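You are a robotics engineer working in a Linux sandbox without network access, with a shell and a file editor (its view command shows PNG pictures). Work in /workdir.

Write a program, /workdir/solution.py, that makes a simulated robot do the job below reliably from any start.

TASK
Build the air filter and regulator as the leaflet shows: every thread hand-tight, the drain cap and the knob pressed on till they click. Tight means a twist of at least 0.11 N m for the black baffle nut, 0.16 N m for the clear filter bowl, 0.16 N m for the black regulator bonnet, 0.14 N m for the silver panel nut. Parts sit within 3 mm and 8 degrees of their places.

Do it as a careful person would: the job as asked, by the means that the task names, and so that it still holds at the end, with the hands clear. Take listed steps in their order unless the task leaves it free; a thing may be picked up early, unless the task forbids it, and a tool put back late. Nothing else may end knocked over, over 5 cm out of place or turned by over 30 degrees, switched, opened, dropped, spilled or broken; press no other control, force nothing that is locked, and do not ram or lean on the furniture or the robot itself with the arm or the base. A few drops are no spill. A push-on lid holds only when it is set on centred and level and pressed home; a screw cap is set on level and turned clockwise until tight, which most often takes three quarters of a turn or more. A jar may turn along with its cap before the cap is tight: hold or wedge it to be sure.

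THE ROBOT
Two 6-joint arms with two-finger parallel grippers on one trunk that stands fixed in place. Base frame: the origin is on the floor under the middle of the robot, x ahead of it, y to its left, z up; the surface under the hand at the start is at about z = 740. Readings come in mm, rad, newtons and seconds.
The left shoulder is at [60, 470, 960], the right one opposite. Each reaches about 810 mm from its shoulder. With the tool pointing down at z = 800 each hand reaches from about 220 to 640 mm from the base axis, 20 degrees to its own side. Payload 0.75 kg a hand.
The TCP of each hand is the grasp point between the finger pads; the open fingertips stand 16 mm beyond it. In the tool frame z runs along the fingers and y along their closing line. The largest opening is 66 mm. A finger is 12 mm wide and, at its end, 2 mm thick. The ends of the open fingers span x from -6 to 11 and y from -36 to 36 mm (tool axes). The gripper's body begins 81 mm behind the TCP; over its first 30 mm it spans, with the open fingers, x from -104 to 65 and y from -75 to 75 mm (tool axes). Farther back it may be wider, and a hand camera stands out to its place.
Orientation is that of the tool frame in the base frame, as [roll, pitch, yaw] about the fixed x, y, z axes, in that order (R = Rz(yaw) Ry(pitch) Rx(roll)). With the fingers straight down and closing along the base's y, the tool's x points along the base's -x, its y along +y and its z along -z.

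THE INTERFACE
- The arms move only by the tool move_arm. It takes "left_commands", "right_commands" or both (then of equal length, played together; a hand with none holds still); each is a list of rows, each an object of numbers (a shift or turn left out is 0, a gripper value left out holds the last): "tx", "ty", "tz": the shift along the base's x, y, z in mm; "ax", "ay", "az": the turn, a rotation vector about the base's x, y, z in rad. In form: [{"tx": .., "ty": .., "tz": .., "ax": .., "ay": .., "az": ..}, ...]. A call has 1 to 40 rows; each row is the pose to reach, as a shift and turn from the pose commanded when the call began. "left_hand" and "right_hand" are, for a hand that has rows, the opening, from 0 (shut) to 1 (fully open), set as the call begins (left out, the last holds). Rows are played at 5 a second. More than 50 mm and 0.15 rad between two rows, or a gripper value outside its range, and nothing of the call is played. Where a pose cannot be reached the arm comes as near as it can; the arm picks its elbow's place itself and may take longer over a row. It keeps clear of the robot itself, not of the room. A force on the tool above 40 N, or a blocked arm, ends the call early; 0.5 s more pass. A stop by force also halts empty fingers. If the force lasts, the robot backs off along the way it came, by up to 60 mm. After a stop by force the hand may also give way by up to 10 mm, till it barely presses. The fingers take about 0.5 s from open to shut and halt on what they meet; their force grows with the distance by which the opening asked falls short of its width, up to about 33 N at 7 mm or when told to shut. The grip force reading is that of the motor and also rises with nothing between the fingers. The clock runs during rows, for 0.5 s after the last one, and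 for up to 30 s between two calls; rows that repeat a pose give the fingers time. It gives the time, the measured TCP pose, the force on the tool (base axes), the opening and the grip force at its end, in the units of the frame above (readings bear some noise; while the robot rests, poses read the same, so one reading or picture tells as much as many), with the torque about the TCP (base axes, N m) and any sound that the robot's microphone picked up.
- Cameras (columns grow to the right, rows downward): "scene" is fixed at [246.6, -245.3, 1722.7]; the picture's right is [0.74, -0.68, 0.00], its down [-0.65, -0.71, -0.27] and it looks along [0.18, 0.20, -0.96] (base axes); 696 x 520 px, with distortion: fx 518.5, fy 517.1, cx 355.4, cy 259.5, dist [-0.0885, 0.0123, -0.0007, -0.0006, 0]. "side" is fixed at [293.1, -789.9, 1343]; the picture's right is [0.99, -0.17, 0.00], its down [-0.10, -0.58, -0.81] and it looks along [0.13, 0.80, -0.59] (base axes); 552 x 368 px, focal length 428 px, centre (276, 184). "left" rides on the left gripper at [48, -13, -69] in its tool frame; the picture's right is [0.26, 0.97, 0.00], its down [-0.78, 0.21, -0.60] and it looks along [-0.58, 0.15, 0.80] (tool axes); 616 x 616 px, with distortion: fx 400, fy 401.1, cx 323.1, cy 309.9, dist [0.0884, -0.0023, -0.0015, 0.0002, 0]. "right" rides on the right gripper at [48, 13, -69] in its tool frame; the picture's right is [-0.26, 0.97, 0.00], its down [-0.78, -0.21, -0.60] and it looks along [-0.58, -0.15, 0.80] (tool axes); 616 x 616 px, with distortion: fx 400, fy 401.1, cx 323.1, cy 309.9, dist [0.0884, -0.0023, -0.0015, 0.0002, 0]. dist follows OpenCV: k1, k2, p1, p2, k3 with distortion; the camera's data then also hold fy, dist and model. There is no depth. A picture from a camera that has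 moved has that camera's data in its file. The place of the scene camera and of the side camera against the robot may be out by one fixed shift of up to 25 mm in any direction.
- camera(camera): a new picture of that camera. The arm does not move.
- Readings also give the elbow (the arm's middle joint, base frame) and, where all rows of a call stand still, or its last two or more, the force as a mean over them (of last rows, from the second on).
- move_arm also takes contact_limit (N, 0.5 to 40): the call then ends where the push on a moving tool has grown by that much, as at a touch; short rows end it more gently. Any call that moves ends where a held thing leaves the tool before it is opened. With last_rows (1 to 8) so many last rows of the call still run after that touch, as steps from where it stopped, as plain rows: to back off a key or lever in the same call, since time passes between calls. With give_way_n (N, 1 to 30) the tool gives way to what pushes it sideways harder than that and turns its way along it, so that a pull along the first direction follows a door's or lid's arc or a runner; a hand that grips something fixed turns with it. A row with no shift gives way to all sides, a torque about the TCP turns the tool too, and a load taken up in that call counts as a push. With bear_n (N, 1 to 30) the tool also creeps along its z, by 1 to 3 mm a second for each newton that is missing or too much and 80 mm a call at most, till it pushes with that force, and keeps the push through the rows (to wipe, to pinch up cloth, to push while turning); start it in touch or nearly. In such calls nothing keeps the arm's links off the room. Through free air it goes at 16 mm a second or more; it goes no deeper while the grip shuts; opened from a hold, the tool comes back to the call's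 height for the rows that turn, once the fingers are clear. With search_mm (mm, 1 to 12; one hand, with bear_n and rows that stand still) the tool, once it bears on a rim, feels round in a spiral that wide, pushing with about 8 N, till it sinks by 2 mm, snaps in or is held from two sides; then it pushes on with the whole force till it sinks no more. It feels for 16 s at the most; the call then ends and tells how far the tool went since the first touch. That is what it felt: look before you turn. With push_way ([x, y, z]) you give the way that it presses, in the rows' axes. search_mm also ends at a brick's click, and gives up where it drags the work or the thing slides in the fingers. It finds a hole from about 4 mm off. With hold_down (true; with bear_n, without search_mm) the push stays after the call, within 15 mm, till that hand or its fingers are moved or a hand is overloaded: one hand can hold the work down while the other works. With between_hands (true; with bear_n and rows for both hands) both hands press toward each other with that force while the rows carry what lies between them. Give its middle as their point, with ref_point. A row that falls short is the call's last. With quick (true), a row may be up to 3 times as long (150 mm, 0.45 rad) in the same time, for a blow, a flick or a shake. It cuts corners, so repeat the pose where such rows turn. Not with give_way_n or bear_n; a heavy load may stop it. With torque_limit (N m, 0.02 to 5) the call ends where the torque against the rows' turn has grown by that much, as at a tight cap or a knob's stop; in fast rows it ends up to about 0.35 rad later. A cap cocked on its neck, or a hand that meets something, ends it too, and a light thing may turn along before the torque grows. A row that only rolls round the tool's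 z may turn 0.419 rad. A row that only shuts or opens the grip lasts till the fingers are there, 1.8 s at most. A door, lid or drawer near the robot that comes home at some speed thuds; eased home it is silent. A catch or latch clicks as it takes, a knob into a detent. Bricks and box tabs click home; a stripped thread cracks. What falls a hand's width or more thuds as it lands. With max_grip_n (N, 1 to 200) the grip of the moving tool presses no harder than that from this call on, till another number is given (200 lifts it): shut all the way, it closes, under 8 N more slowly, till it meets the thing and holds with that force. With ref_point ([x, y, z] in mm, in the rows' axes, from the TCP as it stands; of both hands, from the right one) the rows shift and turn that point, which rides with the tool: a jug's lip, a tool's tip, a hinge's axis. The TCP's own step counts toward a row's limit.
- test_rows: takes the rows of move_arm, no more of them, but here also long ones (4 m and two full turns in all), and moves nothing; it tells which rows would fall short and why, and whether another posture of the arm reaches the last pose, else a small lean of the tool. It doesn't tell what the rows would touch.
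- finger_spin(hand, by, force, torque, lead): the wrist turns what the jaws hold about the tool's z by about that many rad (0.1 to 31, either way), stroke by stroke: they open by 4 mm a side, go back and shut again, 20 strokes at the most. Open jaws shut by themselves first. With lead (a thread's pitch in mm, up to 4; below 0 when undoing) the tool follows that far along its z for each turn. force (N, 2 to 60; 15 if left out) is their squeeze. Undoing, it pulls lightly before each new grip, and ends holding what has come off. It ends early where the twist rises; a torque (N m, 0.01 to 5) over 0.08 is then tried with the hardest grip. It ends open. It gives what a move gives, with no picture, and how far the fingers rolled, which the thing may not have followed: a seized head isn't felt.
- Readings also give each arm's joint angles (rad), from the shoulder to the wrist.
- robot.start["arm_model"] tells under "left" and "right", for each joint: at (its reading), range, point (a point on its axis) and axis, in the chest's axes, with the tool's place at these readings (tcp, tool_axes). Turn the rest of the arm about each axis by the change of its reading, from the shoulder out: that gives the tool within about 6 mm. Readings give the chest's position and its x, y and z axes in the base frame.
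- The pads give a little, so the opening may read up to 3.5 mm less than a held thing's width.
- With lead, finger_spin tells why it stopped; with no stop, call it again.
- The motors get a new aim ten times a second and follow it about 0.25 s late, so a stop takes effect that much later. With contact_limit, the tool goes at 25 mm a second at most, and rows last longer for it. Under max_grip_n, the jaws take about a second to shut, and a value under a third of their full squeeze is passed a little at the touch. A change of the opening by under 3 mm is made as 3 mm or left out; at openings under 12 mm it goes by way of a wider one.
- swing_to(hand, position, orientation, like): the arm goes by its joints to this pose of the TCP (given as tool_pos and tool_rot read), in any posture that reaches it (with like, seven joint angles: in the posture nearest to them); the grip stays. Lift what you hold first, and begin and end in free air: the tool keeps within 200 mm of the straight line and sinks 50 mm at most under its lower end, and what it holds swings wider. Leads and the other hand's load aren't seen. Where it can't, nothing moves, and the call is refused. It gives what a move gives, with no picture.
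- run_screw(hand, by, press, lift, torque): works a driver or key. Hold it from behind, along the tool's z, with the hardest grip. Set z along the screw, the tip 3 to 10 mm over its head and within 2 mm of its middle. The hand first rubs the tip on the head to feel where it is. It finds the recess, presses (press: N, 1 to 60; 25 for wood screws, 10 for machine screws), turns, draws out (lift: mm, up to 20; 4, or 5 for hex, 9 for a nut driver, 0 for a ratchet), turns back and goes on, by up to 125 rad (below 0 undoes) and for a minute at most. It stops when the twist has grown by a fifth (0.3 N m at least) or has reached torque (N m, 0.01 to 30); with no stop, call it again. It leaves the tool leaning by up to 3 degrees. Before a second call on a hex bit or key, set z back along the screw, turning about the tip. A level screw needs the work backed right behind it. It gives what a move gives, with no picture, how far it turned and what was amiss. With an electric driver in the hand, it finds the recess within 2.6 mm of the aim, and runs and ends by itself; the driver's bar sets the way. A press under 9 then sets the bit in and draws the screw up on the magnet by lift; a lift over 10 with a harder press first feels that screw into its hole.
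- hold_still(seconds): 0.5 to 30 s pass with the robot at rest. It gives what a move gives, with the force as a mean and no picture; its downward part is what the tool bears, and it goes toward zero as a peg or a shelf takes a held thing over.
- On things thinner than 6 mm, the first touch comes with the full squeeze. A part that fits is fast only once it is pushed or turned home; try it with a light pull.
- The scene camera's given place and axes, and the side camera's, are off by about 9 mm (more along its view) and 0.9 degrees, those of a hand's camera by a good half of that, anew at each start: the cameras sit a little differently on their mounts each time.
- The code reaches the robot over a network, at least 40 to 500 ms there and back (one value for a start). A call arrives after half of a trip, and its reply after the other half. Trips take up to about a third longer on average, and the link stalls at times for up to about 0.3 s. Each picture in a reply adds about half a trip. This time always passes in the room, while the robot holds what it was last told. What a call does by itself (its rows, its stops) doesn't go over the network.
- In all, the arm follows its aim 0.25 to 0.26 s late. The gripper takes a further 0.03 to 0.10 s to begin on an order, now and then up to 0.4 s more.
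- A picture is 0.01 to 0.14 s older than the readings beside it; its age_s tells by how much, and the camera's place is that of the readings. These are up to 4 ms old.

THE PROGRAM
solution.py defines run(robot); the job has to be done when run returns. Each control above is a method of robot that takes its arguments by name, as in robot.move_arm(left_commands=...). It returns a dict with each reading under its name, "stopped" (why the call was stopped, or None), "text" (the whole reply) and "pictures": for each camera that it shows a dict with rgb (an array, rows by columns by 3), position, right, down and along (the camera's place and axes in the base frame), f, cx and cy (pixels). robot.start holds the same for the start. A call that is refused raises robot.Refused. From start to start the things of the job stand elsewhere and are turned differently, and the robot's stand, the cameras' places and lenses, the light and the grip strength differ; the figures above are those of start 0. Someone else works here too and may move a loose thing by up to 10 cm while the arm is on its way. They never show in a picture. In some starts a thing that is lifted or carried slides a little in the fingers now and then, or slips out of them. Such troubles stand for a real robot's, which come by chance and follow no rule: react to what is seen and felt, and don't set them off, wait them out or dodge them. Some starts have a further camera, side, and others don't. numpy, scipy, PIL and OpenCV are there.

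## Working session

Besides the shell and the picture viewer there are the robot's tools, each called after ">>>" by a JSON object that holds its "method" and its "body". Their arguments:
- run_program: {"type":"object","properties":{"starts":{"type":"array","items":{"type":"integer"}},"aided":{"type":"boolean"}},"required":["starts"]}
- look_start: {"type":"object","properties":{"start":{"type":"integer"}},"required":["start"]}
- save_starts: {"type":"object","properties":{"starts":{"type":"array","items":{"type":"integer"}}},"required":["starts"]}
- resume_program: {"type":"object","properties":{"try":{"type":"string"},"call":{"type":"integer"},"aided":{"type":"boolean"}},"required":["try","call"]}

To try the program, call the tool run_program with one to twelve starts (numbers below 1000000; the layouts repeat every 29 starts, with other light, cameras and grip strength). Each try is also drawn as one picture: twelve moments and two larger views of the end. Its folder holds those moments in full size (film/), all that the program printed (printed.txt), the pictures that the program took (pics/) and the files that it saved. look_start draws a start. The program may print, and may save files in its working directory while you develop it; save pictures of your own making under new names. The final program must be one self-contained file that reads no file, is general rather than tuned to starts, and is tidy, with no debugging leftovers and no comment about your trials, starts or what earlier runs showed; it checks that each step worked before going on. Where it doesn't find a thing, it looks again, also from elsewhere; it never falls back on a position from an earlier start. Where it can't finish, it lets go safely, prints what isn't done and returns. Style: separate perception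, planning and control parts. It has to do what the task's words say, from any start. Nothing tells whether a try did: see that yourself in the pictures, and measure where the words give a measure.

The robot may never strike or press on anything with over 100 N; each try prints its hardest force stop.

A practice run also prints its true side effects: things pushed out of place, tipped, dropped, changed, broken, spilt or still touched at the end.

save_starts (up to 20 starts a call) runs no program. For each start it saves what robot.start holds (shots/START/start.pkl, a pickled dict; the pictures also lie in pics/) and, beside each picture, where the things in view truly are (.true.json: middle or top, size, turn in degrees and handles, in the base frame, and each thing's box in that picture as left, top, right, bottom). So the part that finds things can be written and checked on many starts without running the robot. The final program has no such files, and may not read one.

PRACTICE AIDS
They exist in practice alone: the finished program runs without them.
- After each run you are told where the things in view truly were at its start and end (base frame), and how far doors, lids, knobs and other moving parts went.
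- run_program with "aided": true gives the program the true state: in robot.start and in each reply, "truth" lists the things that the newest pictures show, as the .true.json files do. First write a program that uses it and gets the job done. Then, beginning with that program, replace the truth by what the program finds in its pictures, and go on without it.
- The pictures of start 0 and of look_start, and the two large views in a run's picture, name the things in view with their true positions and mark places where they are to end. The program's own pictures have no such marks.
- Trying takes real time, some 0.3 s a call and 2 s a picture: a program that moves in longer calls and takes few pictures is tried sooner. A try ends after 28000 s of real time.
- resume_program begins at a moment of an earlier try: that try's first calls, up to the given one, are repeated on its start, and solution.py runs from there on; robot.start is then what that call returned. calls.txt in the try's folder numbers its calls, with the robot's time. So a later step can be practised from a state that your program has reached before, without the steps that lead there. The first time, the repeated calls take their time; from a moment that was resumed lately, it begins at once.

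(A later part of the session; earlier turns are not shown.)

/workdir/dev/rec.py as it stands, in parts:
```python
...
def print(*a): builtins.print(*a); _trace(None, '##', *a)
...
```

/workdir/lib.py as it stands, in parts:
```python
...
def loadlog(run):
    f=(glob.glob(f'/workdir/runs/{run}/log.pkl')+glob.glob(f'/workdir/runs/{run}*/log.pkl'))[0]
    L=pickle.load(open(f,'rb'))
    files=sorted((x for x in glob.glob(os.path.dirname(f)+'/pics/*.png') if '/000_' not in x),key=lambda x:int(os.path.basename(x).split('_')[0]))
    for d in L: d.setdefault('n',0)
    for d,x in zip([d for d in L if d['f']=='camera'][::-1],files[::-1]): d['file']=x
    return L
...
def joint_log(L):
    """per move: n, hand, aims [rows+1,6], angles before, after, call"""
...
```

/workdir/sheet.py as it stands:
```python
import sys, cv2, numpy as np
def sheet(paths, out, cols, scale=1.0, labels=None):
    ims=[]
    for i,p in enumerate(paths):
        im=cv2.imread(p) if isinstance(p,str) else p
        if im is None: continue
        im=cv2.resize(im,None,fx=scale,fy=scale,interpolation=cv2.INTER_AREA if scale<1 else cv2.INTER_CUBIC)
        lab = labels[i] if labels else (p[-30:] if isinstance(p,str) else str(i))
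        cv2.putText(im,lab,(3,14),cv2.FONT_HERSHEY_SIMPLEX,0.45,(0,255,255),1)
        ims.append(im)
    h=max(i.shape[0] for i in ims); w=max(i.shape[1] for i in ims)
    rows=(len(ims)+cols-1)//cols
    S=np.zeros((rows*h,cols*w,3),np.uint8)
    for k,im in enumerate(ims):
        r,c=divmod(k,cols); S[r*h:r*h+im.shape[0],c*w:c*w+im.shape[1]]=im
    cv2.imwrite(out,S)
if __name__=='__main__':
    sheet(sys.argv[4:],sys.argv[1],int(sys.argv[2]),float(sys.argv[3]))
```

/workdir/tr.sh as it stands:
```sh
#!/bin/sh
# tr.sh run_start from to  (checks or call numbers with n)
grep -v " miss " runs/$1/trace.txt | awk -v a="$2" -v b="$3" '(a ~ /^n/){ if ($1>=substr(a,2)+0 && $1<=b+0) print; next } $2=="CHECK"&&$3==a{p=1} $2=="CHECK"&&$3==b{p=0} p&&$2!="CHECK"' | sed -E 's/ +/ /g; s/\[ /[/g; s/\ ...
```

>>> {"method": "run_program", "body": {"starts": [45,63,59,65,66,70,72,81,83], "aided": true}}

```text
start 45: the program ran to its end; ended at 2421 s after 1226 calls; force stops 0; side effects: none; picture: runs/041_start45/film.png
truly, at the start (base frame, mm): red bowl seal middle [395.0, 20.0, 761.0], turned -90.0 degrees; white swirl vane middle [395.0, 100.0, 758.0], turned -90.0 degrees; bronze filter element middle [395.0, 175.0, 768.0], turned -90.0 degrees; black bowl guard middle [515.0, 175.0, 782.0], turned -90.0 degrees; small valve spring middle [385.0, -294.0, 763.0], turned 93.0 degrees; brass poppet middle [347.0, -184.0, 767.0], turned 172.0 degrees; white valve seat middle [395.0, -400.0, 763.0], turned -90.0 degrees; black diaphragm middle [633.0, -45.0, 759.0], turned 87.0 degrees; green main spring middle [315.0, -65.0, 751.0], turned -81.0 degrees; steel spring button middle [382.0, -145.0, 759.0], turned -146.0 degrees; black baffle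 nut middle [338.0, 75.0, 756.0], turned -19.0 degrees; clear filter bowl middle [590.0, 90.0, 800.0], turned -90.0 degrees; orange drain cap middle [480.0, 95.0, 759.0], turned -90.0 degrees; black regulator bonnet middle [688.0, -497.0, 766.0], turned -35.0 degrees; silver panel nut middle [675.0, -178.0, 745.0], turned 78.0 degrees; blue adjusting knob middle [672.0, -355.0, 755.0], turned -44.0 degrees
truly, at the end (base frame, mm): red bowl seal middle [540.0, -67.0, 804.0], turned -91.0 degrees; white swirl vane middle [541.0, -67.0, 822.0], turned -109.0 degrees; bronze filter element middle [540.0, -67.0, 844.0], turned -139.0 degrees; black bowl guard middle [540.0, -66.0, 832.0], turned -31.0 degrees; small valve spring middle [541.0, -162.0, 815.0], turned 100.0 degrees; brass poppet middle [540.0, -163.0, 832.0], turned 163.0 degrees; white valve seat middle [540.0, -162.0, 827.0], turned -49.0 degrees; black diaphragm middle [540.0, -163.0, 846.0], turned -123.0 degrees; green main spring middle [540.0, -162.0, 859.0], turned -113.0 degrees; steel spring button middle [540.0, -162.0, 876.0], turned -157.0 degrees; black baffle nut middle [540.0, -66.0, 867.0], turned -158.0 degrees; clear filter bowl middle [540.0, -66.0, 855.0], turned -128.0 degrees; orange drain cap middle [540.0, -66.0, 901.0], turned -103.0 degrees; black regulator bonnet middle [540.0, -162.0, 847.0], turned -25.0 degrees; silver panel nut middle [540.0, -162.0, 856.0], turned 75.0 degrees; blue adjusting knob middle [540.0, -162.0, 880.0], turned -15.0 degrees
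Setback, black baffle nut: the fingers did not get hold of it
!! 1169 move_arm heard: snap
!! 1221 move_arm heard: snap
All parts are home.
calls 1226 real 5032 cpu 348 MB 391

start 63: the program ran to its end; ended at 2639 s after 1281 calls; force stops 0; side effects: none; picture: runs/041_start63/film.png
truly, at the start (base frame, mm): red bowl seal middle [395.0, 120.0, 761.0], turned -90.0 degrees; white swirl vane middle [395.0, 200.0, 758.0], turned -90.0 degrees; bronze filter element middle [395.0, 275.0, 768.0], turned -90.0 degrees; black bowl guard middle [515.0, 275.0, 782.0], turned -90.0 degrees; small valve spring middle [335.0, -169.0, 751.0], turned 162.0 degrees; brass poppet middle [362.0, -112.0, 767.0], turned 38.0 degrees; white valve seat middle [395.0, -300.0, 763.0], turned -90.0 degrees; black diaphragm middle [458.0, -315.0, 759.0], turned 50.0 degrees; green main spring middle [410.0, -250.0, 768.0], turned 81.0 degrees; steel spring button middle [624.0, -333.0, 759.0], turned 24.0 degrees; black baffle nut middle [490.0, 120.0, 759.0], turned -90.0 degrees; clear filter bowl middle [590.0, 190.0, 800.0], turned -90.0 degrees; orange drain cap middle [480.0, 195.0, 759.0], turned -90.0 degrees; black regulator bonnet middle [548.0, -316.0, 778.0], turned 175.0 degrees; silver panel nut middle [631.0, -18.0, 757.0], turned -81.0 degrees; blue adjusting knob middle [669.0, -275.0, 755.0], turned -179.0 degrees
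truly, at the end (base frame, mm): red bowl seal middle [540.0, 33.0, 804.0], turned -55.0 degrees; white swirl vane middle [539.0, 34.0, 822.0], turned -129.0 degrees; bronze filter element middle [539.0, 34.0, 844.0], turned -142.0 degrees; black bowl guard middle [540.0, 34.0, 832.0], turned -132.0 degrees; small valve spring middle [539.0, -63.0, 815.0], turned -162.0 degrees; brass poppet middle [539.0, -63.0, 832.0], turned 59.0 degrees; white valve seat middle [540.0, -62.0, 827.0], turned -121.0 degrees; black diaphragm middle [539.0, -63.0, 846.0], turned 101.0 degrees; green main spring middle [539.0, -63.0, 859.0], turned 50.0 degrees; steel spring button middle [539.0, -63.0, 876.0], turned 76.0 degrees; black baffle nut middle [540.0, 33.0, 867.0], turned -125.0 degrees; clear filter bowl middle [540.0, 33.0, 855.0], turned -110.0 degrees; orange drain cap middle [540.0, 33.0, 901.0], turned -127.0 degrees; black regulator bonnet middle [540.0, -63.0, 847.0], turned -162.0 degrees; silver panel nut middle [540.0, -63.0, 856.0], turned -125.0 degrees; blue adjusting knob middle [540.0, -63.0, 880.0], turned -138.0 degrees
!! 1221 move_arm heard: snap
!! 1276 move_arm heard: snap
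All parts are home.
calls 1281 real 6150 cpu 513 MB 391

start 59: the program ran to its end; ended at 2051 s after 1092 calls; force stops 0; side effects: none; picture: runs/041_start59/film.png
truly, at the start (base frame, mm): red bowl seal middle [345.0, 170.0, 761.0], turned -90.0 degrees; white swirl vane middle [345.0, 250.0, 758.0], turned -90.0 degrees; bronze filter element middle [345.0, 325.0, 768.0], turned -90.0 degrees; black bowl guard middle [465.0, 325.0, 782.0], turned -90.0 degrees; small valve spring middle [420.0, -84.0, 763.0], turned 77.0 degrees; brass poppet middle [305.0, -144.0, 767.0], turned -13.0 degrees; white valve seat middle [345.0, -250.0, 763.0], turned -90.0 degrees; black diaphragm middle [288.0, -240.0, 757.0], turned -82.0 degrees; green main spring middle [468.0, -244.0, 768.0], turned -4.0 degrees; steel spring button middle [281.0, -297.0, 747.0], turned -134.0 degrees; black baffle nut middle [409.0, 191.0, 759.0], turned 95.0 degrees; clear filter bowl middle [540.0, 240.0, 800.0], turned -90.0 degrees; orange drain cap middle [430.0, 245.0, 759.0], turned -90.0 degrees; black regulator bonnet middle [567.0, -356.0, 766.0], turned -77.0 degrees; silver panel nut middle [619.0, -222.0, 745.0], turned -101.0 degrees; blue adjusting knob middle [521.0, -142.0, 767.0], turned -176.0 degrees
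truly, at the end (base frame, mm): red bowl seal middle [491.0, 84.0, 804.0], turned -139.0 degrees; white swirl vane middle [490.0, 83.0, 822.0], turned -91.0 degrees; bronze filter element middle [490.0, 84.0, 844.0], turned -130.0 degrees; black bowl guard middle [491.0, 83.0, 832.0], turned -111.0 degrees; small valve spring middle [491.0, -13.0, 815.0], turned 69.0 degrees; white valve seat middle [491.0, -12.0, 827.0], turned -29.0 degrees; black diaphragm middle [490.0, -12.0, 846.0], turned 150.0 degrees; green main spring middle [491.0, -12.0, 859.0], turned 46.0 degrees; steel spring button middle [491.0, -13.0, 876.0], turned 106.0 degrees; black baffle nut middle [491.0, 83.0, 867.0], turned 81.0 degrees; clear filter bowl middle [491.0, 83.0, 855.0], turned -142.0 degrees; orange drain cap middle [491.0, 83.0, 901.0], turned -110.0 degrees; black regulator bonnet middle [491.0, -13.0, 847.0], turned 118.0 degrees; silver panel nut middle [491.0, -13.0, 856.0], turned -52.0 degrees; blue adjusting knob middle [491.0, -13.0, 880.0], turned -155.0 degrees
Setback, small valve spring: it is not where it was
!! 1033 move_arm heard: snap
!! 1087 move_arm heard: snap
All parts are home.
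calls 1092 real 4477 cpu 277 MB 378

start 65: the program ran to its end; ended at 2117 s after 1126 calls; force stops 0; side effects: none; picture: runs/041_start65/film.png
truly, at the start (base frame, mm): red bowl seal middle [345.0, 120.0, 761.0], turned -90.0 degrees; white swirl vane middle [345.0, 200.0, 758.0], turned -90.0 degrees; bronze filter element middle [345.0, 275.0, 768.0], turned -90.0 degrees; black bowl guard middle [465.0, 275.0, 782.0], turned -90.0 degrees; small valve spring middle [394.0, -213.0, 763.0], turned -26.0 degrees; brass poppet middle [315.0, -137.0, 767.0], turned 52.0 degrees; white valve seat middle [345.0, -300.0, 763.0], turned -90.0 degrees; black diaphragm middle [281.0, -18.0, 754.0], turned 33.0 degrees; green main spring middle [281.0, -301.0, 756.0], turned -32.0 degrees; steel spring button middle [495.0, -306.0, 759.0], turned 127.0 degrees; black baffle nut middle [297.0, 198.0, 759.0], turned 102.0 degrees; clear filter bowl middle [540.0, 190.0, 800.0], turned -90.0 degrees; orange drain cap middle [430.0, 195.0, 759.0], turned -90.0 degrees; black regulator bonnet middle [587.0, -328.0, 778.0], turned -3.0 degrees; silver panel nut middle [624.0, -76.0, 745.0], turned 53.0 degrees; blue adjusting knob middle [477.0, -197.0, 767.0], turned -64.0 degrees
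truly, at the end (base frame, mm): red bowl seal middle [492.0, 33.0, 804.0], turned -96.0 degrees; white swirl vane middle [492.0, 33.0, 822.0], turned -130.0 degrees; bronze filter element middle [493.0, 33.0, 844.0], turned -71.0 degrees; black bowl guard middle [492.0, 33.0, 832.0], turned -93.0 degrees; small valve spring middle [491.0, -64.0, 815.0], turned -26.0 degrees; brass poppet middle [491.0, -64.0, 832.0], turned 60.0 degrees; white valve seat middle [491.0, -65.0, 827.0], turned -30.0 degrees; black diaphragm middle [491.0, -64.0, 846.0], turned -110.0 degrees; green main spring middle [490.0, -64.0, 859.0], turned 29.0 degrees; steel spring button middle [490.0, -64.0, 876.0], turned 145.0 degrees; black baffle nut middle [492.0, 33.0, 867.0], turned 123.0 degrees; clear filter bowl middle [492.0, 33.0, 855.0], turned -100.0 degrees; orange drain cap middle [492.0, 33.0, 901.0], turned -70.0 degrees; black regulator bonnet middle [491.0, -63.0, 847.0], turned 118.0 degrees; silver panel nut middle [491.0, -63.0, 856.0], turned 62.0 degrees; blue adjusting knob middle [491.0, -63.0, 880.0], turned -55.0 degrees
!! 1065 move_arm heard: snap
!! 1121 move_arm heard: snap
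All parts are home.
calls 1126 real 4727 cpu 356 MB 403

start 66: the program ran to its end; ended at 2451 s after 1126 calls; force stops 0; side effects: none; picture: runs/041_start66/film.png
truly, at the start (base frame, mm): red bowl seal middle [345.0, 20.0, 761.0], turned -90.0 degrees; white swirl vane middle [345.0, 100.0, 758.0], turned -90.0 degrees; bronze filter element middle [345.0, 175.0, 768.0], turned -90.0 degrees; black bowl guard middle [465.0, 175.0, 782.0], turned -90.0 degrees; small valve spring middle [352.0, -190.0, 763.0], turned 47.0 degrees; brass poppet middle [272.0, -314.0, 748.0], turned 96.0 degrees; white valve seat middle [345.0, -400.0, 763.0], turned -90.0 degrees; black diaphragm middle [414.0, 14.0, 759.0], turned 0.0 degrees; green main spring middle [433.0, -399.0, 768.0], turned -27.0 degrees; steel spring button middle [300.0, -391.0, 759.0], turned -142.0 degrees; black baffle nut middle [317.0, -48.0, 759.0], turned 29.0 degrees; clear filter bowl middle [540.0, 90.0, 800.0], turned -90.0 degrees; orange drain cap middle [430.0, 95.0, 759.0], turned -90.0 degrees; black regulator bonnet middle [540.0, -444.0, 778.0], turned 178.0 degrees; silver panel nut middle [459.0, -312.0, 757.0], turned -76.0 degrees; blue adjusting knob middle [634.0, -212.0, 755.0], turned 113.0 degrees
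truly, at the end (base frame, mm): red bowl seal middle [490.0, -67.0, 805.0], turned 173.0 degrees; white swirl vane middle [490.0, -67.0, 822.0], turned -110.0 degrees; bronze filter element middle [491.0, -66.0, 844.0], turned -169.0 degrees; black bowl guard middle [491.0, -67.0, 832.0], turned -152.0 degrees; small valve spring middle [491.0, -163.0, 815.0], turned 40.0 degrees; brass poppet middle [490.0, -162.0, 832.0], turned 164.0 degrees; white valve seat middle [489.0, -163.0, 827.0], turned -60.0 degrees; black diaphragm middle [490.0, -162.0, 846.0], turned -21.0 degrees; green main spring middle [490.0, -163.0, 859.0], turned -7.0 degrees; steel spring button middle [490.0, -163.0, 876.0], turned -122.0 degrees; black baffle nut middle [491.0, -66.0, 867.0], turned 7.0 degrees; clear filter bowl middle [491.0, -66.0, 855.0], turned -130.0 degrees; orange drain cap middle [491.0, -66.0, 901.0], turned -110.0 degrees; black regulator bonnet middle [490.0, -162.0, 847.0], turned -175.0 degrees; silver panel nut middle [490.0, -162.0, 856.0], turned -66.0 degrees; blue adjusting knob middle [490.0, -162.0, 880.0], turned 133.0 degrees
!! 1068 move_arm heard: snap
!! 1121 move_arm heard: snap
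All parts are home.
calls 1126 real 5013 cpu 359 MB 383

start 70: the program ran to its end; ended at 2146 s after 1056 calls; force stops 0; side effects: none; picture: runs/041_start70/film.png
truly, at the start (base frame, mm): red bowl seal middle [345.0, 120.0, 761.0], turned -90.0 degrees; white swirl vane middle [345.0, 200.0, 758.0], turned -90.0 degrees; bronze filter element middle [345.0, 275.0, 768.0], turned -90.0 degrees; black bowl guard middle [465.0, 275.0, 782.0], turned -90.0 degrees; small valve spring middle [362.0, -213.0, 763.0], turned -78.0 degrees; brass poppet middle [369.0, -82.0, 767.0], turned -178.0 degrees; white valve seat middle [345.0, -300.0, 763.0], turned -90.0 degrees; black diaphragm middle [437.0, -197.0, 759.0], turned -39.0 degrees; green main spring middle [435.0, -307.0, 768.0], turned -59.0 degrees; steel spring button middle [296.0, -47.0, 759.0], turned 37.0 degrees; black baffle nut middle [308.0, 30.0, 759.0], turned -63.0 degrees; clear filter bowl middle [540.0, 190.0, 800.0], turned -90.0 degrees; orange drain cap middle [430.0, 195.0, 759.0], turned -90.0 degrees; black regulator bonnet middle [510.0, -336.0, 778.0], turned -84.0 degrees; silver panel nut middle [623.0, -102.0, 745.0], turned 113.0 degrees; blue adjusting knob middle [618.0, -245.0, 761.0], turned 112.0 degrees
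truly, at the end (base frame, mm): red bowl seal middle [491.0, 33.0, 804.0], turned -114.0 degrees; white swirl vane middle [491.0, 34.0, 822.0], turned -140.0 degrees; bronze filter element middle [491.0, 34.0, 844.0], turned -157.0 degrees; black bowl guard middle [491.0, 33.0, 832.0], turned -140.0 degrees; small valve spring middle [491.0, -63.0, 815.0], turned -72.0 degrees; brass poppet middle [491.0, -63.0, 832.0], turned 175.0 degrees; white valve seat middle [490.0, -64.0, 827.0], turned -108.0 degrees; black diaphragm middle [491.0, -64.0, 846.0], turned -59.0 degrees; green main spring middle [490.0, -63.0, 859.0], turned -36.0 degrees; steel spring button middle [490.0, -63.0, 876.0], turned 7.0 degrees; black baffle nut middle [491.0, 33.0, 867.0], turned -63.0 degrees; clear filter bowl middle [491.0, 33.0, 855.0], turned -109.0 degrees; orange drain cap middle [491.0, 33.0, 901.0], turned -120.0 degrees; black regulator bonnet middle [491.0, -63.0, 847.0], turned -161.0 degrees; silver panel nut middle [491.0, -63.0, 856.0], turned 136.0 degrees; blue adjusting knob middle [491.0, -63.0, 880.0], turned 144.0 degrees
!! 1000 move_arm heard: snap
!! 1051 move_arm heard: snap
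All parts are home.
calls 1056 real 4716 cpu 268 MB 383

start 72: the program ran to its end; ended at 2691 s after 1180 calls; force stops 0; side effects: none; picture: runs/041_start72/film.png
truly, at the start (base frame, mm): red bowl seal middle [345.0, 170.0, 761.0], turned -90.0 degrees; white swirl vane middle [345.0, 250.0, 758.0], turned -90.0 degrees; bronze filter element middle [345.0, 325.0, 768.0], turned -90.0 degrees; black bowl guard middle [465.0, 325.0, 782.0], turned -90.0 degrees; small valve spring middle [276.0, -187.0, 751.0], turned -86.0 degrees; brass poppet middle [390.0, -51.0, 767.0], turned 135.0 degrees; white valve seat middle [345.0, -250.0, 763.0], turned -90.0 degrees; black diaphragm middle [420.0, -273.0, 759.0], turned -165.0 degrees; green main spring middle [430.0, -175.0, 768.0], turned -90.0 degrees; steel spring button middle [479.0, -245.0, 759.0], turned 167.0 degrees; black baffle nut middle [280.0, 6.0, 754.0], turned 13.0 degrees; clear filter bowl middle [540.0, 240.0, 800.0], turned -90.0 degrees; orange drain cap middle [430.0, 245.0, 759.0], turned -90.0 degrees; black regulator bonnet middle [575.0, -276.0, 778.0], turned 162.0 degrees; silver panel nut middle [485.0, -116.0, 757.0], turned 12.0 degrees; blue adjusting knob middle [631.0, -178.0, 755.0], turned -34.0 degrees
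truly, at the end (base frame, mm): white swirl vane middle [491.0, 82.0, 822.0], turned -101.0 degrees; bronze filter element middle [490.0, 84.0, 844.0], turned -112.0 degrees; black bowl guard middle [490.0, 83.0, 832.0], turned -111.0 degrees; white valve seat middle [491.0, -14.0, 827.0], turned -31.0 degrees; black diaphragm middle [491.0, -14.0, 846.0], turned -105.0 degrees; green main spring middle [490.0, -14.0, 859.0], turned -53.0 degrees; steel spring button middle [490.0, -13.0, 876.0], turned -147.0 degrees; clear filter bowl middle [491.0, 83.0, 855.0], turned -100.0 degrees; orange drain cap middle [491.0, 83.0, 901.0], turned -99.0 degrees; black regulator bonnet middle [490.0, -13.0, 847.0], turned -139.0 degrees; silver panel nut middle [490.0, -13.0, 856.0], turned 8.0 degrees; blue adjusting knob middle [490.0, -13.0, 880.0], turned -4.0 degrees
Setback, brass poppet: it is not where it was
!! 1118 move_arm heard: snap
!! 1175 move_arm heard: snap
All parts are home.
calls 1180 real 5766 cpu 318 MB 374

start 81: the program ran to its end; ended at 2427 s after 1164 calls; force stops 0; side effects: none; picture: runs/041_start81/film.png
truly, at the start (base frame, mm): red bowl seal middle [345.0, 70.0, 761.0], turned -90.0 degrees; white swirl vane middle [345.0, 150.0, 758.0], turned -90.0 degrees; bronze filter element middle [345.0, 225.0, 768.0], turned -90.0 degrees; black bowl guard middle [465.0, 225.0, 782.0], turned -90.0 degrees; small valve spring middle [309.0, -272.0, 763.0], turned 24.0 degrees; brass poppet middle [327.0, -165.0, 767.0], turned 74.0 degrees; white valve seat middle [345.0, -350.0, 763.0], turned -90.0 degrees; black diaphragm middle [584.0, -372.0, 759.0], turned -120.0 degrees; green main spring middle [433.0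, -251.0, 768.0], turned 160.0 degrees; steel spring button middle [314.0, -106.0, 759.0], turned -104.0 degrees; black baffle nut middle [603.0, -15.0, 756.0], turned -47.0 degrees; clear filter bowl middle [540.0, 140.0, 800.0], turned -90.0 degrees; orange drain cap middle [430.0, 145.0, 759.0], turned -90.0 degrees; black regulator bonnet middle [502.0, -396.0, 778.0], turned 117.0 degrees; silver panel nut middle [639.0, -82.0, 745.0], turned 92.0 degrees; blue adjusting knob middle [630.0, -189.0, 755.0], turned -120.0 degrees
truly, at the end (base frame, mm): red bowl seal middle [490.0, -17.0, 804.0], turned -114.0 degrees; white swirl vane middle [491.0, -17.0, 822.0], turned -50.0 degrees; bronze filter element middle [490.0, -16.0, 844.0], turned -52.0 degrees; black bowl guard middle [490.0, -18.0, 832.0], turned -79.0 degrees; small valve spring middle [490.0, -113.0, 815.0], turned 32.0 degrees; brass poppet middle [490.0, -113.0, 832.0], turned 64.0 degrees; white valve seat middle [490.0, -112.0, 827.0], turned -69.0 degrees; black diaphragm middle [491.0, -113.0, 846.0], turned -101.0 degrees; green main spring middle [491.0, -113.0, 859.0], turned 142.0 degrees; steel spring button middle [490.0, -113.0, 876.0], turned -114.0 degrees; black baffle nut middle [491.0, -17.0, 867.0], turned -154.0 degrees; clear filter bowl middle [491.0, -17.0, 855.0], turned -99.0 degrees; orange drain cap middle [491.0, -17.0, 901.0], turned -61.0 degrees; black regulator bonnet middle [490.0, -113.0, 847.0], turned -148.0 degrees; silver panel nut middle [490.0, -113.0, 856.0], turned 89.0 degrees; blue adjusting knob middle [490.0, -113.0, 880.0], turned -90.0 degrees
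Setback, red bowl seal: it did not go home
!! 1102 move_arm heard: snap
!! 1158 move_arm heard: snap
All parts are home.
calls 1164 real 5132 cpu 337 MB 540

start 83: the program ran to its end; ended at 2271 s after 1219 calls; force stops 1, the hardest at 40 N; side effects: none; picture: runs/041_start83/film.png
truly, at the start (base frame, mm): red bowl seal middle [395.0, 120.0, 761.0], turned -90.0 degrees; white swirl vane middle [395.0, 200.0, 758.0], turned -90.0 degrees; bronze filter element middle [395.0, 275.0, 768.0], turned -90.0 degrees; black bowl guard middle [515.0, 275.0, 782.0], turned -90.0 degrees; small valve spring middle [402.0, -95.0, 763.0], turned -73.0 degrees; brass poppet middle [380.0, -193.0, 767.0], turned -156.0 degrees; white valve seat middle [395.0, -300.0, 763.0], turned -90.0 degrees; black diaphragm middle [490.0, -150.0, 759.0], turned -90.0 degrees; green main spring middle [453.0, 83.0, 768.0], turned 67.0 degrees; steel spring button middle [642.0, -293.0, 759.0], turned -116.0 degrees; black baffle nut middle [339.0, 206.0, 757.0], turned -2.0 degrees; clear filter bowl middle [590.0, 190.0, 800.0], turned -90.0 degrees; orange drain cap middle [480.0, 195.0, 759.0], turned -90.0 degrees; black regulator bonnet middle [537.0, -328.0, 778.0], turned -43.0 degrees; silver panel nut middle [674.0, -108.0, 745.0], turned 100.0 degrees; blue adjusting knob middle [628.0, -183.0, 767.0], turned 105.0 degrees
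truly, at the end (base frame, mm): red bowl seal middle [539.0, 34.0, 804.0], turned -64.0 degrees; white swirl vane middle [539.0, 33.0, 822.0], turned -130.0 degrees; bronze filter element middle [540.0, 34.0, 844.0], turned -53.0 degrees; black bowl guard middle [539.0, 34.0, 832.0], turned -76.0 degrees; small valve spring middle [539.0, -63.0, 815.0], turned -88.0 degrees; brass poppet middle [538.0, -63.0, 832.0], turned -178.0 degrees; white valve seat middle [538.0, -63.0, 827.0], turned -104.0 degrees; black diaphragm middle [538.0, -64.0, 846.0], turned -79.0 degrees; green main spring middle [538.0, -64.0, 859.0], turned 52.0 degrees; steel spring button middle [539.0, -63.0, 876.0], turned -75.0 degrees; black baffle nut middle [539.0, 33.0, 867.0], turned 120.0 degrees; clear filter bowl middle [539.0, 33.0, 855.0], turned -100.0 degrees; orange drain cap middle [539.0, 33.0, 901.0], turned -73.0 degrees; black regulator bonnet middle [539.0, -63.0, 847.0], turned 174.0 degrees; silver panel nut middle [539.0, -63.0, 856.0], turned 60.0 degrees; blue adjusting knob middle [539.0, -63.0, 880.0], turned 115.0 degrees
!! 338 move_arm stopped in row 1 (right hand): the force on the tool passed its limit at 40 N (the readings are from after the stop) [reset]
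Setback, black diaphragm: stopped in row 1 (right hand): the force on the tool passed its limit at 40 N (the readings are from after the stop); the commanded pose is now the measured one
!! 1156 move_arm heard: snap
!! 1214 move_arm heard: snap
All parts are home.
calls 1219 real 5608 cpu 436 MB 387
```

```bash
cd /workdir; cp -r src src_041; for s in 45 63 59 65 66 70 72 81 83; do echo "== $s"; grep -v " miss " runs/041_start$s/trace.txt | grep -B2 " tight " | grep -v "^--" | sed -E 's/ +/ /g; s/\.0([], ])/\1/g; s/TRUE.*//' | awk '{$1="";printf "%s |", $0} NR%3==0{print ""}' | cut -c1-170; done; W=150 sh tr.sh 041_start83 n315 375
```

```text
== 45
 turn 37.3 0.6 [6, 8, 21] 22.0 | turn 37.3 0.4 [22, 18, 38] 21.4 | tight 2 [ -0.1 0.3 106.7 0.1 -0.4] |
 turn 23.2 1 [-1, 5, 3, 20, 47] 52.1 | turn 23.2 0.4 [61] 51.8 | tight 2 [-0.1 -0.2 48.6 -0.1 -0. ] |
 turn 23.9 0.8 [8, 3, 2, 11, 30] 49.0 | turn 23.9 0.2 [46] 49.3 | tight 2 [-0.1 0.1 53.8 -0. 0.1] |
 turn 22.6 1.4 [4, 5, 1, 19, 40] 44.3 | turn 22.6 1 [7, 36] 44.3 | tight 2 [-0.1 0.1 98.8 -0.1 0.3] |
== 63
 turn 37.3 0.2 [4, 23] 22.1 | turn 37.3 0.1 [35] 22.1 | tight 2 [ 0.5 0.3 106.4 -0.7 -0.3] |
 turn 23.2 0.4 [7, 5, 2, 16, 55] 51.8 | turn 23.2 -0.1 [74] 51.6 | tight 2 [-0. -0.3 48.1 -0.1 -0.1] |
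 turn 23.9 1.2 [9, -1, 6, 21, 50] 49.4 | turn 23.9 0.2 [60] 49.4 | tight 2 [-0.1 0.1 54.4 0. 0.1] |
 turn 22.6 0.5 [-2, 26] 45.4 | turn 22.6 0.2 [29, 32] 45.4 | tight 2 [-0.1 -0.1 97.9 -0.1 -0.2] |
== 59
 turn 37.3 -0.1 [8, 8, 15, 22] 21.1 | turn 37.3 -0.4 [19, 40] 21.1 | tight 2 [ 0.2 0.1 105.8 -0.1 -0.1] |
 turn 23.2 0.5 [7, 5, -1, 18, 33] 52.0 | turn 23.2 -0.1 [75] 51.5 | tight 2 [-0.1 -0.2 48.2 -0.1 -0.2] |
 turn 23.9 0.2 [72] 48.8 | turn 23.9 -0 [41] 49.3 | tight 2 [ 0. -0. 53.7 -0.2 -0. ] |
 turn 22.6 0.6 [8, 4, 0, 3, 18, 40] 45.0 | turn 22.6 0.1 [40] 45.0 | tight 2 [-0.2 -0.2 97.9 -0.2 -0.2] |
== 65
 turn 37.3 0.1 [4, 5, 9, 40] 21.4 | turn 37.3 -0.1 [28] 20.9 | tight 2 [ 0.4 0.2 106. -0.1 0. ] |
 turn 23.2 0.5 [4, 2, 2, 16, 34] 52.0 | turn 23.2 -0 [58] 51.5 | tight 2 [-0. 0. 48.2 -0. -0.1] |
 turn 23.9 0.9 [4, 4, 1, 18, 28] 49.2 | turn 23.9 0.4 [53] 49.5 | tight 2 [-0. -0.2 54. 0. 0.2] |
 turn 22.6 1.2 [4, 4, -1, 2, 22] 44.2 | turn 22.6 0.8 [17, 11, 10, 24, 49] 44.2 | tight 2 [ 0.1 0.3 98.4 -0.1 -0. ] |
== 66
 turn 37.3 -0.1 [-2, 10, 18] 21.2 | turn 37.3 -0.2 [26, 25] 22.3 | tight 2 [ -0.2 0.4 105.9 0. -0.2] |
 turn 23.2 0.8 [-3, 5, 0, -2, 31] 51.9 | turn 23.2 0.2 [27, 28, 92] 51.3 | tight 2 [-0.1 -0.1 48.4 0.1 -0.1] |
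 turn 23.9 0.8 [-1, 7, -1, 19, 36] 49.3 | turn 23.9 0.3 [84] 48.7 | tight 2 [-0.1 0.2 53.9 -0. -0.2] |
 turn 22.6 0.9 [-1, 6, 4, 14, 49] 45.2 | turn 22.6 0.4 [54] 44.4 | tight 2 [-0.1 -0. 98. 0.2 0.2] |
== 70
 turn 37.3 0.3 [6, -1, 1, 23] 21.1 | turn 37.3 0 [18, 29] 21.1 | tight 2 [ 0.3 0.2 106.1 -0.3 -0.1] |
 turn 23.2 1.2 [12, 7, 5, 16, 47] 51.3 | turn 23.2 0.5 [24, 46] 51.3 | tight 2 [ 0. -0.2 48.6 -0.1 -0.1] |
 turn 23.9 0.8 [7, 1, 3, 14, 48] 49.3 | turn 23.9 0.2 [55] 49.0 | tight 2 [ 0.1 0. 53.9 -0. -0.1] |
 turn 22.6 0.8 [2, 3, 2, 3, 24] 44.2 | turn 22.6 0.5 [11, 25, 25] 44.2 | tight 2 [-0.1 -0.1 97.8 -0.2 -0. ] |
== 72
 turn 37.3 -0.3 [6, 2, 16, 41] 21.3 | turn 42.3 -0.6 [28] 21.3 | tight 2 [ 0.3 0.3 105.6 -0. 0.1] |
 turn 23.2 0.5 [12, 9, 3, 23, 58] 51.4 | turn 23.2 -0.1 [33, 48] 51.4 | tight 2 [-0.1 -0.2 48.2 -0. -0.2] |
 turn 23.9 0.7 [7, 6, 0, 8, 29] 48.6 | turn 23.9 0.1 [33, 32] 49.0 | tight 2 [ 0. 0.1 53.8 -0.1 0.1] |
 turn 22.6 0.2 [25] 44.1 | turn 22.6 0.1 [32, 28] 45.5 | tight 2 [-0.2 -0.1 97.9 -0. -0.2] |
== 81
 turn 37.3 0.6 [3, -2, 6, -2, 4, 27] 21.4 | turn 37.3 0.2 [5, 31] 21.2 | tight 2 [ -0.1 0.2 106.4 0.1 -0.5] |
 turn 23.2 0.9 [6, 6, 2, 20, 36] 51.2 | turn 23.2 0.3 [31, 59] 51.5 | tight 2 [-0.1 -0.2 48.6 0.1 -0.1] |
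 turn 23.9 0.5 [-3, 6, 8, 20, 26] 49.0 | turn 23.9 -0.1 [52] 49.3 | tight 2 [-0. -0.2 53.6 -0.1 0.1] |
 turn 22.6 0.9 [3, 3, 5, 3, 14, 24] 44.2 | turn 22.6 0.3 [26, 52] 44.6 | tight 2 [-0.1 -0. 97.9 -0.1 0. ] |
== 83
 turn 37.3 0.4 [16, 31] 21.6 | turn 37.3 0.5 [43] 21.6 | tight 2 [ 0.5 0.2 106.6 0.5 0. ] |
 turn 23.2 0.4 [2, 0, 1, 20, 33] 51.8 | turn 23.2 -0.1 [56] 51.5 | tight 2 [-0. -0.2 48.3 -0.1 -0.2] |
 turn 23.9 0.8 [5, 4, 5, 21, 78] 49.0 | turn 23.9 0.2 [40] 48.6 | tight 2 [-0. 0.1 53.9 0. 0.1] |
 turn 22.6 0.4 [5, 4, 25] 44.6 | turn 22.6 0.2 [34] 45.4 | tight 2 [-0. -0.1 98. -0.1 -0.1] |
322 pick right h8/w14/r14 t25 s40 c0 12.2
324 held 1 [-0.1 -0. -0.3 0. -0.8 -0. ]
329 held 1 [-0.1 -0. -0. 0.1 -0.2 -0.3]
332 held 1 [-0.1 -0. -0.1 0.1 -0.4 -0.2]
333 at [0. 0.] [-0.2 -1.1 96.4 0.1 0.1] [-0.2 -0.8 63. -0.3 -0.1]
336 down 89.6 [-0.2 -1.1 89.3 0.3 0. ] [2.5, 1.4, 4]
337 down 86.6 [-0.3 -1. 86. 0.4 0.1] [-1.1, -2.5, 4.4]
338 ## !! 338 move_arm stopped in row 1 (right hand): the force on the tool passed its limit at 40 N (the readings are from after the stop) [reset]
338 ## Setback, diaphragm: stopped in row 1 (right hand): the force on the tool passed its limit at 40 N (the readings are from after the stop); the c
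349 examined diaphragm True [-1.5 -0.9 85.9 0. 0.1] TRUE [-7, -1, 85] y-79 t0
349 CHECK on6
349 CHECK 7
352 found baffle nut 0.59 e6
352 carry baffle nut True 2.3 left h11/w22/r14 t35 s320 c0 [-196. 172.6 -4.3 -36.1 -1.8]
356 examined element True [0.7 0.4 74. 0.2 0.1] TRUE [-4, 0, 74] y-59 t0
367 pick left h11/w22/r14 t35 s0 c0 21.6
369 held 1 [-0. 0.3 -0.3 0.1 0.2 -0.1]
373 held 1 [0.4 0.1 -1.1 -0. 0.2 0. ]
```

```bash
cd /workdir && ls runs/041_start83; grep -n -B6 -A6 "Setback" runs/041_start45/trace.txt | grep -v " miss " | sed -E 's/ +/ /g' | cut -c1-150;  grep -B12 -A12 "Setback" runs/041_start81/trace.txt | grep -v " miss " | sed -E 's/ +/ /g' | cut -c1-150
```

```text
calls.txt
checks.pkl
film
film.png
log.pkl
pics
printed.txt
solution.py
trace.txt
182-492 turn 16 1.7 [1.0, 1.0, 2.0, 1.0, 2.0, 8.0] 21.7
187:500 ## Setback, black baffle nut: the fingers did not get hold of it
188-507 examined black baffle nut True [ -0. 0.1 107.2 -0.2 -0.3] TRUE [1.0, 6.0, 107.0] y166 t0
189-507 CHECK on7
190-507 stroke right h9/w22/r14 t40 s110 c0 20
99 on True [-0.3 -0.8 59.2 -0.7 -2.2] TRUE [2.0, 2.0, 59.0] y-102 t2
99 CHECK on1
110 push [0.5 0.7 6.7] [-4.8, -5.9, 9.8]
111 push [0.8 1. 6.4] [0.7, 2.4, 16.1]
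112 push [0.7 1. 6.4] [3.2, 1.1, 16.7]
113 push [0.7 0.9 6.4] [6.1, 6.3, 19.3]
114 push [0.6 0.8 6.4] [8.9, 9.5, 19.7]
115 push [0.6 0.7 6.3] [6.8, 7.2, 21.7]
119 pressed right h5/w46/r0 t25 s30 c0 1 [ 0.2 0.1 50.7 -1.9 -1.8] TRUE [2.0, 3.0, 54.0] y-101 t14
119 ## Setback, red bowl seal: it did not go home
126 examined red bowl seal True [ -0. -0. 54.7 -11.4 -6.2] TRUE [2.0, 3.0, 54.0] y-101 t14
126 carry red bowl seal True 9.2 left h3/w3/r10 t50 s280 c0 [ -0. -0. 54.7 -11.4 -6.2]
137 pick left h3/w3/r10 t50 s290 c-24 1.6
139 held 1 [-7.4 -0.2 -5.5 -0.9 -0.5 0.4]
143 held 1 [-6.9 0. -7.3 -0.7 -0.4 0.4]
146 held 1 [-6.9 0.1 -7.3 -0.7 -0.4 0.4]
147 at [0. 0.] [ 0.5 0.1 65.6 -0.3 0.1] None
150 down 65.2 [ 0.5 0. 64.8 -0.1 -0.2] [-11.3, 8.2, 1.7]
151 down 62.2 [ 0. 0.3 62.3 0.1 -0. ] [1.6, -2.6, 2.4]
```

```bash
cd /workdir && cat > /tmp/a.py <<'E'
exec(open('lib.py').read())
np.set_printoptions(suppress=True, linewidth=200, precision=2)
def show(run,ns,h):
    L=loadlog(run)
    for n in ns:
        d=L[n]; r=d['r']
        if d['f']=='camera': print(n,'cam'); continue
        k=d['k']; c=k.get(h+'_commands',[])
        print(n, len(c), np.array(list(c[-1].values())) if c else '', k.get(h+'_hand') and round(k.get(h+'_hand'),2), k.get('max_grip_n'), np.array(r[h+'_tool_pos']), 'w',r[h+'_grip_width'],'F',np.array(r[h+'_ft_force']))
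show('041_start83',range(333,341),'right')
show('041_start45',range(489,502),'right')
E
python3 - < /tmp/a.py; sed -n 183,187p runs/041_start45/trace.txt; W=150 sh tr.sh 041_start81 n151 180
```

```text
333 4 [ -2.55  -1.87 -36.19  -0.03   0.04   0.  ] None None [537.7 -64.1 869.8] w 11.9 F [1.8 3.  3.8]
334 5 [-1.44  1.93 -7.2  -0.   -0.    0.01] None None [537.6 -64.2 862.9] w 11.9 F [2.5 1.4 4. ]
335 cam
336 cam
337 3 [ 0.04  0.55 -2.81  0.   -0.   -0.  ] None None [537.6 -64.1 859.6] w 11.9 F [-1.1 -2.5  4.4]
338 3 [ 3.37  0.08 16.5   0.02 -0.01 -0.  ] 0.42 200 [537.5 -62.9 860.5] w 25.9 F [ 1.8  1.2 -0.6]
339 3 [0. 0. 0. 0. 0. 0.] 0.54 200 [538.  -63.8 860.5] w 36.0 F [-3.6 -2.6 -1.6]
340 0  None None [538.  -63.8 860.5] w 36.0 F [-3.2 -2.4 -2.4]
489 3 [-4.35  1.15 -1.69  0.02  0.03 -0.35] None None [540.3 -76.8 890.7] w 21.7 F [13.7  7.9  0.4]
490 4 [ -4.91   5.17 -20.38  -0.01   0.07  -0.34] None None [534.8 -72.8 887.6] w 21.7 F [-5.5 -7.5 -0.6]
491 4 [-3.61  3.1  -4.02 -0.    0.04 -0.35] None None [531.4 -69.9 883.4] w 21.7 F [-5.5 -7.7 -0.1]
492 3 [-1.83  3.49 -3.18 -0.    0.04 -0.35] None None [531.3 -66.6 880.3] w 21.7 F [-4.5 -9.9  0.5]
493 3 [ 1.53 -0.6   7.57  0.02 -0.    0.01] 0.55 200 [529.4 -65.9 880.8] w 36.6 F [-3.4 -5.3 -1.6]
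494 22 [16.4  -9.82  8.55 -0.   -0.21  2.12] None None [547.  -72.7 898.7] w 36.6 F [-18.9  -9.6  -0.5]
495 cam
496 4 [-3.01 -0.75 -7.23 -0.    0.02  0.  ] None None [544.8 -74.1 892.1] w 36.6 F [7.1 3.2 3.7]
497 4 [ 5.78  1.7   5.88  0.01 -0.03 -0.01] None None [549.7 -72.1 896.5] w 36.6 F [6.8 3.4 1.9]
498 4 [-5.44  1.54 20.71  0.01 -0.02  0.02] None None [546.3 -73.7 893.8] w 36.6 F [21.8  9.9 -3.3]
499 4 [ 3.82  2.46  5.71  0.02 -0.02 -0.01] None None [550.3 -70.9 907.2] w 36.6 F [ 7.9  3.9 -1.9]
500 7 [ 1.59 -0.84 -4.75 -0.01  0.    0.  ] 0.0 37.33031674208144 [551.3 -70.4 910.8] w 0.0 F [8.1 4.1 0.4]
501 3 [ 0.88  0.44  3.64  0.01 -0.01 -0.  ] 0.15 200 [551.8 -69.9 914.7] w 9.9 F [-14.6  -6.3  -2.7]
496  miss right [-2.1 -1.  -3.4 -0.3  0.6  0.1]
497  miss right [ 2.8  1.2  0.8  0.3 -0.3 -0.4]
498  miss right [-0.6 -0.5 -1.7 -0.1  0.2  0.1]
499  miss right [ 3.7  2.5 11.4  0.7 -1.3 -0.1]
500 ## Setback, black baffle nut: the fingers did not get hold of it
151 down 62.2 [0. 0.3 62.3 0.1 -0. ] [1.6, -2.6, 2.4]
155 on True [-0. 0.7 59.5 0.3 -0.2] TRUE [2, 4, 59] y-113 t0
155 CHECK on1
164 push [1.8 1. 5.5] [0.6, 0, 6.9]
165 push [0.7 -0.3 0.3] [6.4, 5.1, 8.3]
166 push [0.7 -0.3 0.1] [7.7, 4.2, 12.1]
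169 pressed right h5/w46/r0 t25 s50 c0 1 [-0.2 0.1 46.9 -0.2 0.1] TRUE [1, 3, 47] y-114 t0
169 CHECK 2
173 found brass poppet 0.75 e3
173 carry brass poppet True 1.6 right h13/w15/r14 t5 s40 c0 [-162.8 -52.1 -2.1 -0.1 -0. ]
179 examined valve spring True [-0.2 -0.1 50.1 0.1 -0.8] TRUE [2, 3, 50] y32 t0
```

```bash
cd /workdir && sed -n '/^def joint_log/,/^def /p' lib.py; cat > /tmp/a.py <<'E'
exec(open('lib.py').read())
L=loadlog('041_start45')
import inspect
joint_log(L,'right',range(484,503))
E
python3 - < /tmp/a.py 2>&1 | cut -c1-190
```

```text
def joint_log(L):
    """per move: n, hand, aims [rows+1,6], angles before, after, call"""
    out=[]; cmd={}; prev={}
    for d in L:
        r,k=d['r'],d['k']
        if d['f']=='swing_to': cmd[k['hand']]=frame(k['position'],Rotation.from_euler('xyz',k['orientation']).as_matrix())
        if d['f']=='move_arm':
            for h in HANDS:
                if h+'_commands' not in k or h not in cmd: continue
                if r['stopped'] or 'out of reach' in r['text']: del cmd[h]; continue
                R=np.array([list(x.values()) for x in k[h+'_commands']]); A=joints_for(h,np.array([cmd[h]]+[nudged(cmd[h],x) for x in R])); cmd[h]=nudged(cmd[h],R[-1])
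                out.append((d['n'],h,A,prev.get(h),joints_for(h,read_pose(r,h)),d))
        if 'left_tool_pos' in r: prev={h:joints_for(h,read_pose(r,h)) for h in HANDS}
    return out
def hand_of(f): return f.get('hand') or min(HANDS,key=lambda h:np.linalg.norm(apply(f['tools'][h][0],[48,0,-69])-f['camera'][:3,3]))
Traceback (most recent call last):
  File "<stdin>", line 4, in <module>
TypeError: joint_log() takes 1 positional argument but 3 were given
```

```bash
cd /workdir && cat > /tmp/a.py <<'E'
exec(open('lib.py').read())
L=loadlog('041_start45')
np.set_printoptions(suppress=True, linewidth=200, precision=0)
for n,h,A,q0,q1,d in joint_log(L):
    if 486<=n<=502: print(n,h[0],'aim',A[-1,[1,2,4]]*1e3,'q',q1[[1,2,4]]*1e3,'dq',(q1-q0)[[1,2,4]]*1e3,'lag',(q1-A[-1])*1e3,'daim2',(A[1:6,1]-A[0,1])*1e3,'daim3',(A[1:6,2]-A[0,2])*1e3, np.array(d['r'][h+'_joint angles'])[[1,3]]*1e3)
E
python3 - < /tmp/a.py 2>&1 | sed -E 's/ +/ /g; s/\.//g' | cut -c1-200
```

```text
486 r aim [1022 567 1407] q [1050 583 1405] dq [-2 9 -2] lag [ 2 28 16 -6 -3 -0] daim2 [-15 -15 -15 -15 -15] daim3 [-24 -24 -24 -24 -24] [1051 581]
487 r aim [ 747 1076 971] q [ 798 1071 979] dq [-252 488 -426] lag [ -1 51 -5 -10 9 -1] daim2 [ -18 -136 -213 -275] daim3 [ 15 238 389 509] [ 798 1070]
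488 r aim [ 618 1321 630] q [ 668 1314 641] dq [-130 244 -339] lag [-1 50 -7 -5 10 2] daim2 [ -51 -94 -129] daim3 [ 98 179 245] [ 668 1314]
489 r aim [ 559 1432 393] q [ 607 1425 404] dq [ -60 111 -237] lag [-1 49 -7 -1 11 5] daim2 [-27 -47 -60] daim3 [ 51 88 111] [ 607 1424]
490 r aim [ 604 1398 446] q [ 616 1405 448] dq [ 9 -20 45] lag [ -3 13 7 18 3 -11] daim2 [-5 25 35 45] daim3 [ 9 -7 -15 -34] [ 616 1405]
491 r aim [ 679 1257 719] q [ 688 1274 706] dq [ 72 -131 258] lag [ -4 9 17 7 -13 -1] daim2 [ 5 18 43 76] daim3 [ -7 -33 -79 -141] [ 689 1272]
492 r aim [ 828 975 1074] q [ 837 993 1059] dq [ 149 -282 353] lag [ -5 9 17 4 -14 -7] daim2 [ 41 90 148] daim3 [ -76 -169 -282] [836 993]
493 r aim [ 808 986 1060] q [ 838 987 1071] dq [ 1 -6 12] lag [ 4 30 0 -1 12 3] daim2 [-20 -20 -20] daim3 [11 11 11] [838 986]
494 r aim [1034 573 1411] q [1040 588 1402] dq [ 202 -398 330] lag [ 5 6 16 -5 -9 5] daim2 [ -14 -80 -128 -168 -201] daim3 [ 3 120 213 290 351] [1038 590]
496 r aim [1037 592 1410] q [1045 599 1405] dq [ 5 11 3] lag [ 4 8 7 -9 -5 3] daim2 [-2 3 3 3] daim3 [15 19 19 19] [1044 602]
497 r aim [1037 573 1395] q [1054 571 1399] dq [ 8 -28 -5] lag [ 4 17 -2 -2 4 6] daim2 [-0 -0 -0 -0] daim3 [ -7 -19 -19 -19] [1054 571]
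498 r aim [ 994 589 1409] q [1046 592 1403] dq [-7 21 4] lag [-2 52 3 -4 -6 1] daim2 [-28 -43 -43 -43] daim3 [-1 16 16 16] [1047 590]
499 r aim [ 994 576 1396] q [1044 555 1408] dq [ -3 -37 5] lag [ -0 50 -20 -10 12 9] daim2 [ 1 -0 -0 -0] daim3 [ -8 -13 -13 -13] [1042 557]
500 r aim [1014 550 1407] q [1042 548 1408] dq [-2 -7 0] lag [ 1 28 -2 -5 1 4] daim2 [20 20 20 20 20] daim3 [-26 -26 -26 -26 -26] [1042 548]
501 r aim [1012 543 1408] q [1039 541 1411] dq [-3 -7 2] lag [ 2 27 -2 -7 3 7] daim2 [-2 -2 -2] daim3 [-7 -7 -7] [1038 541]
502 r aim [-519 2191 1204] q [-499 2187 1211] dq [-1538 1646 -199] lag [ 4 20 -4 4 7 -2] daim2 [ -19 -32 -32 -28 -130] daim3 [ -9 -47 -47 -45 65] [-497 2185]
```

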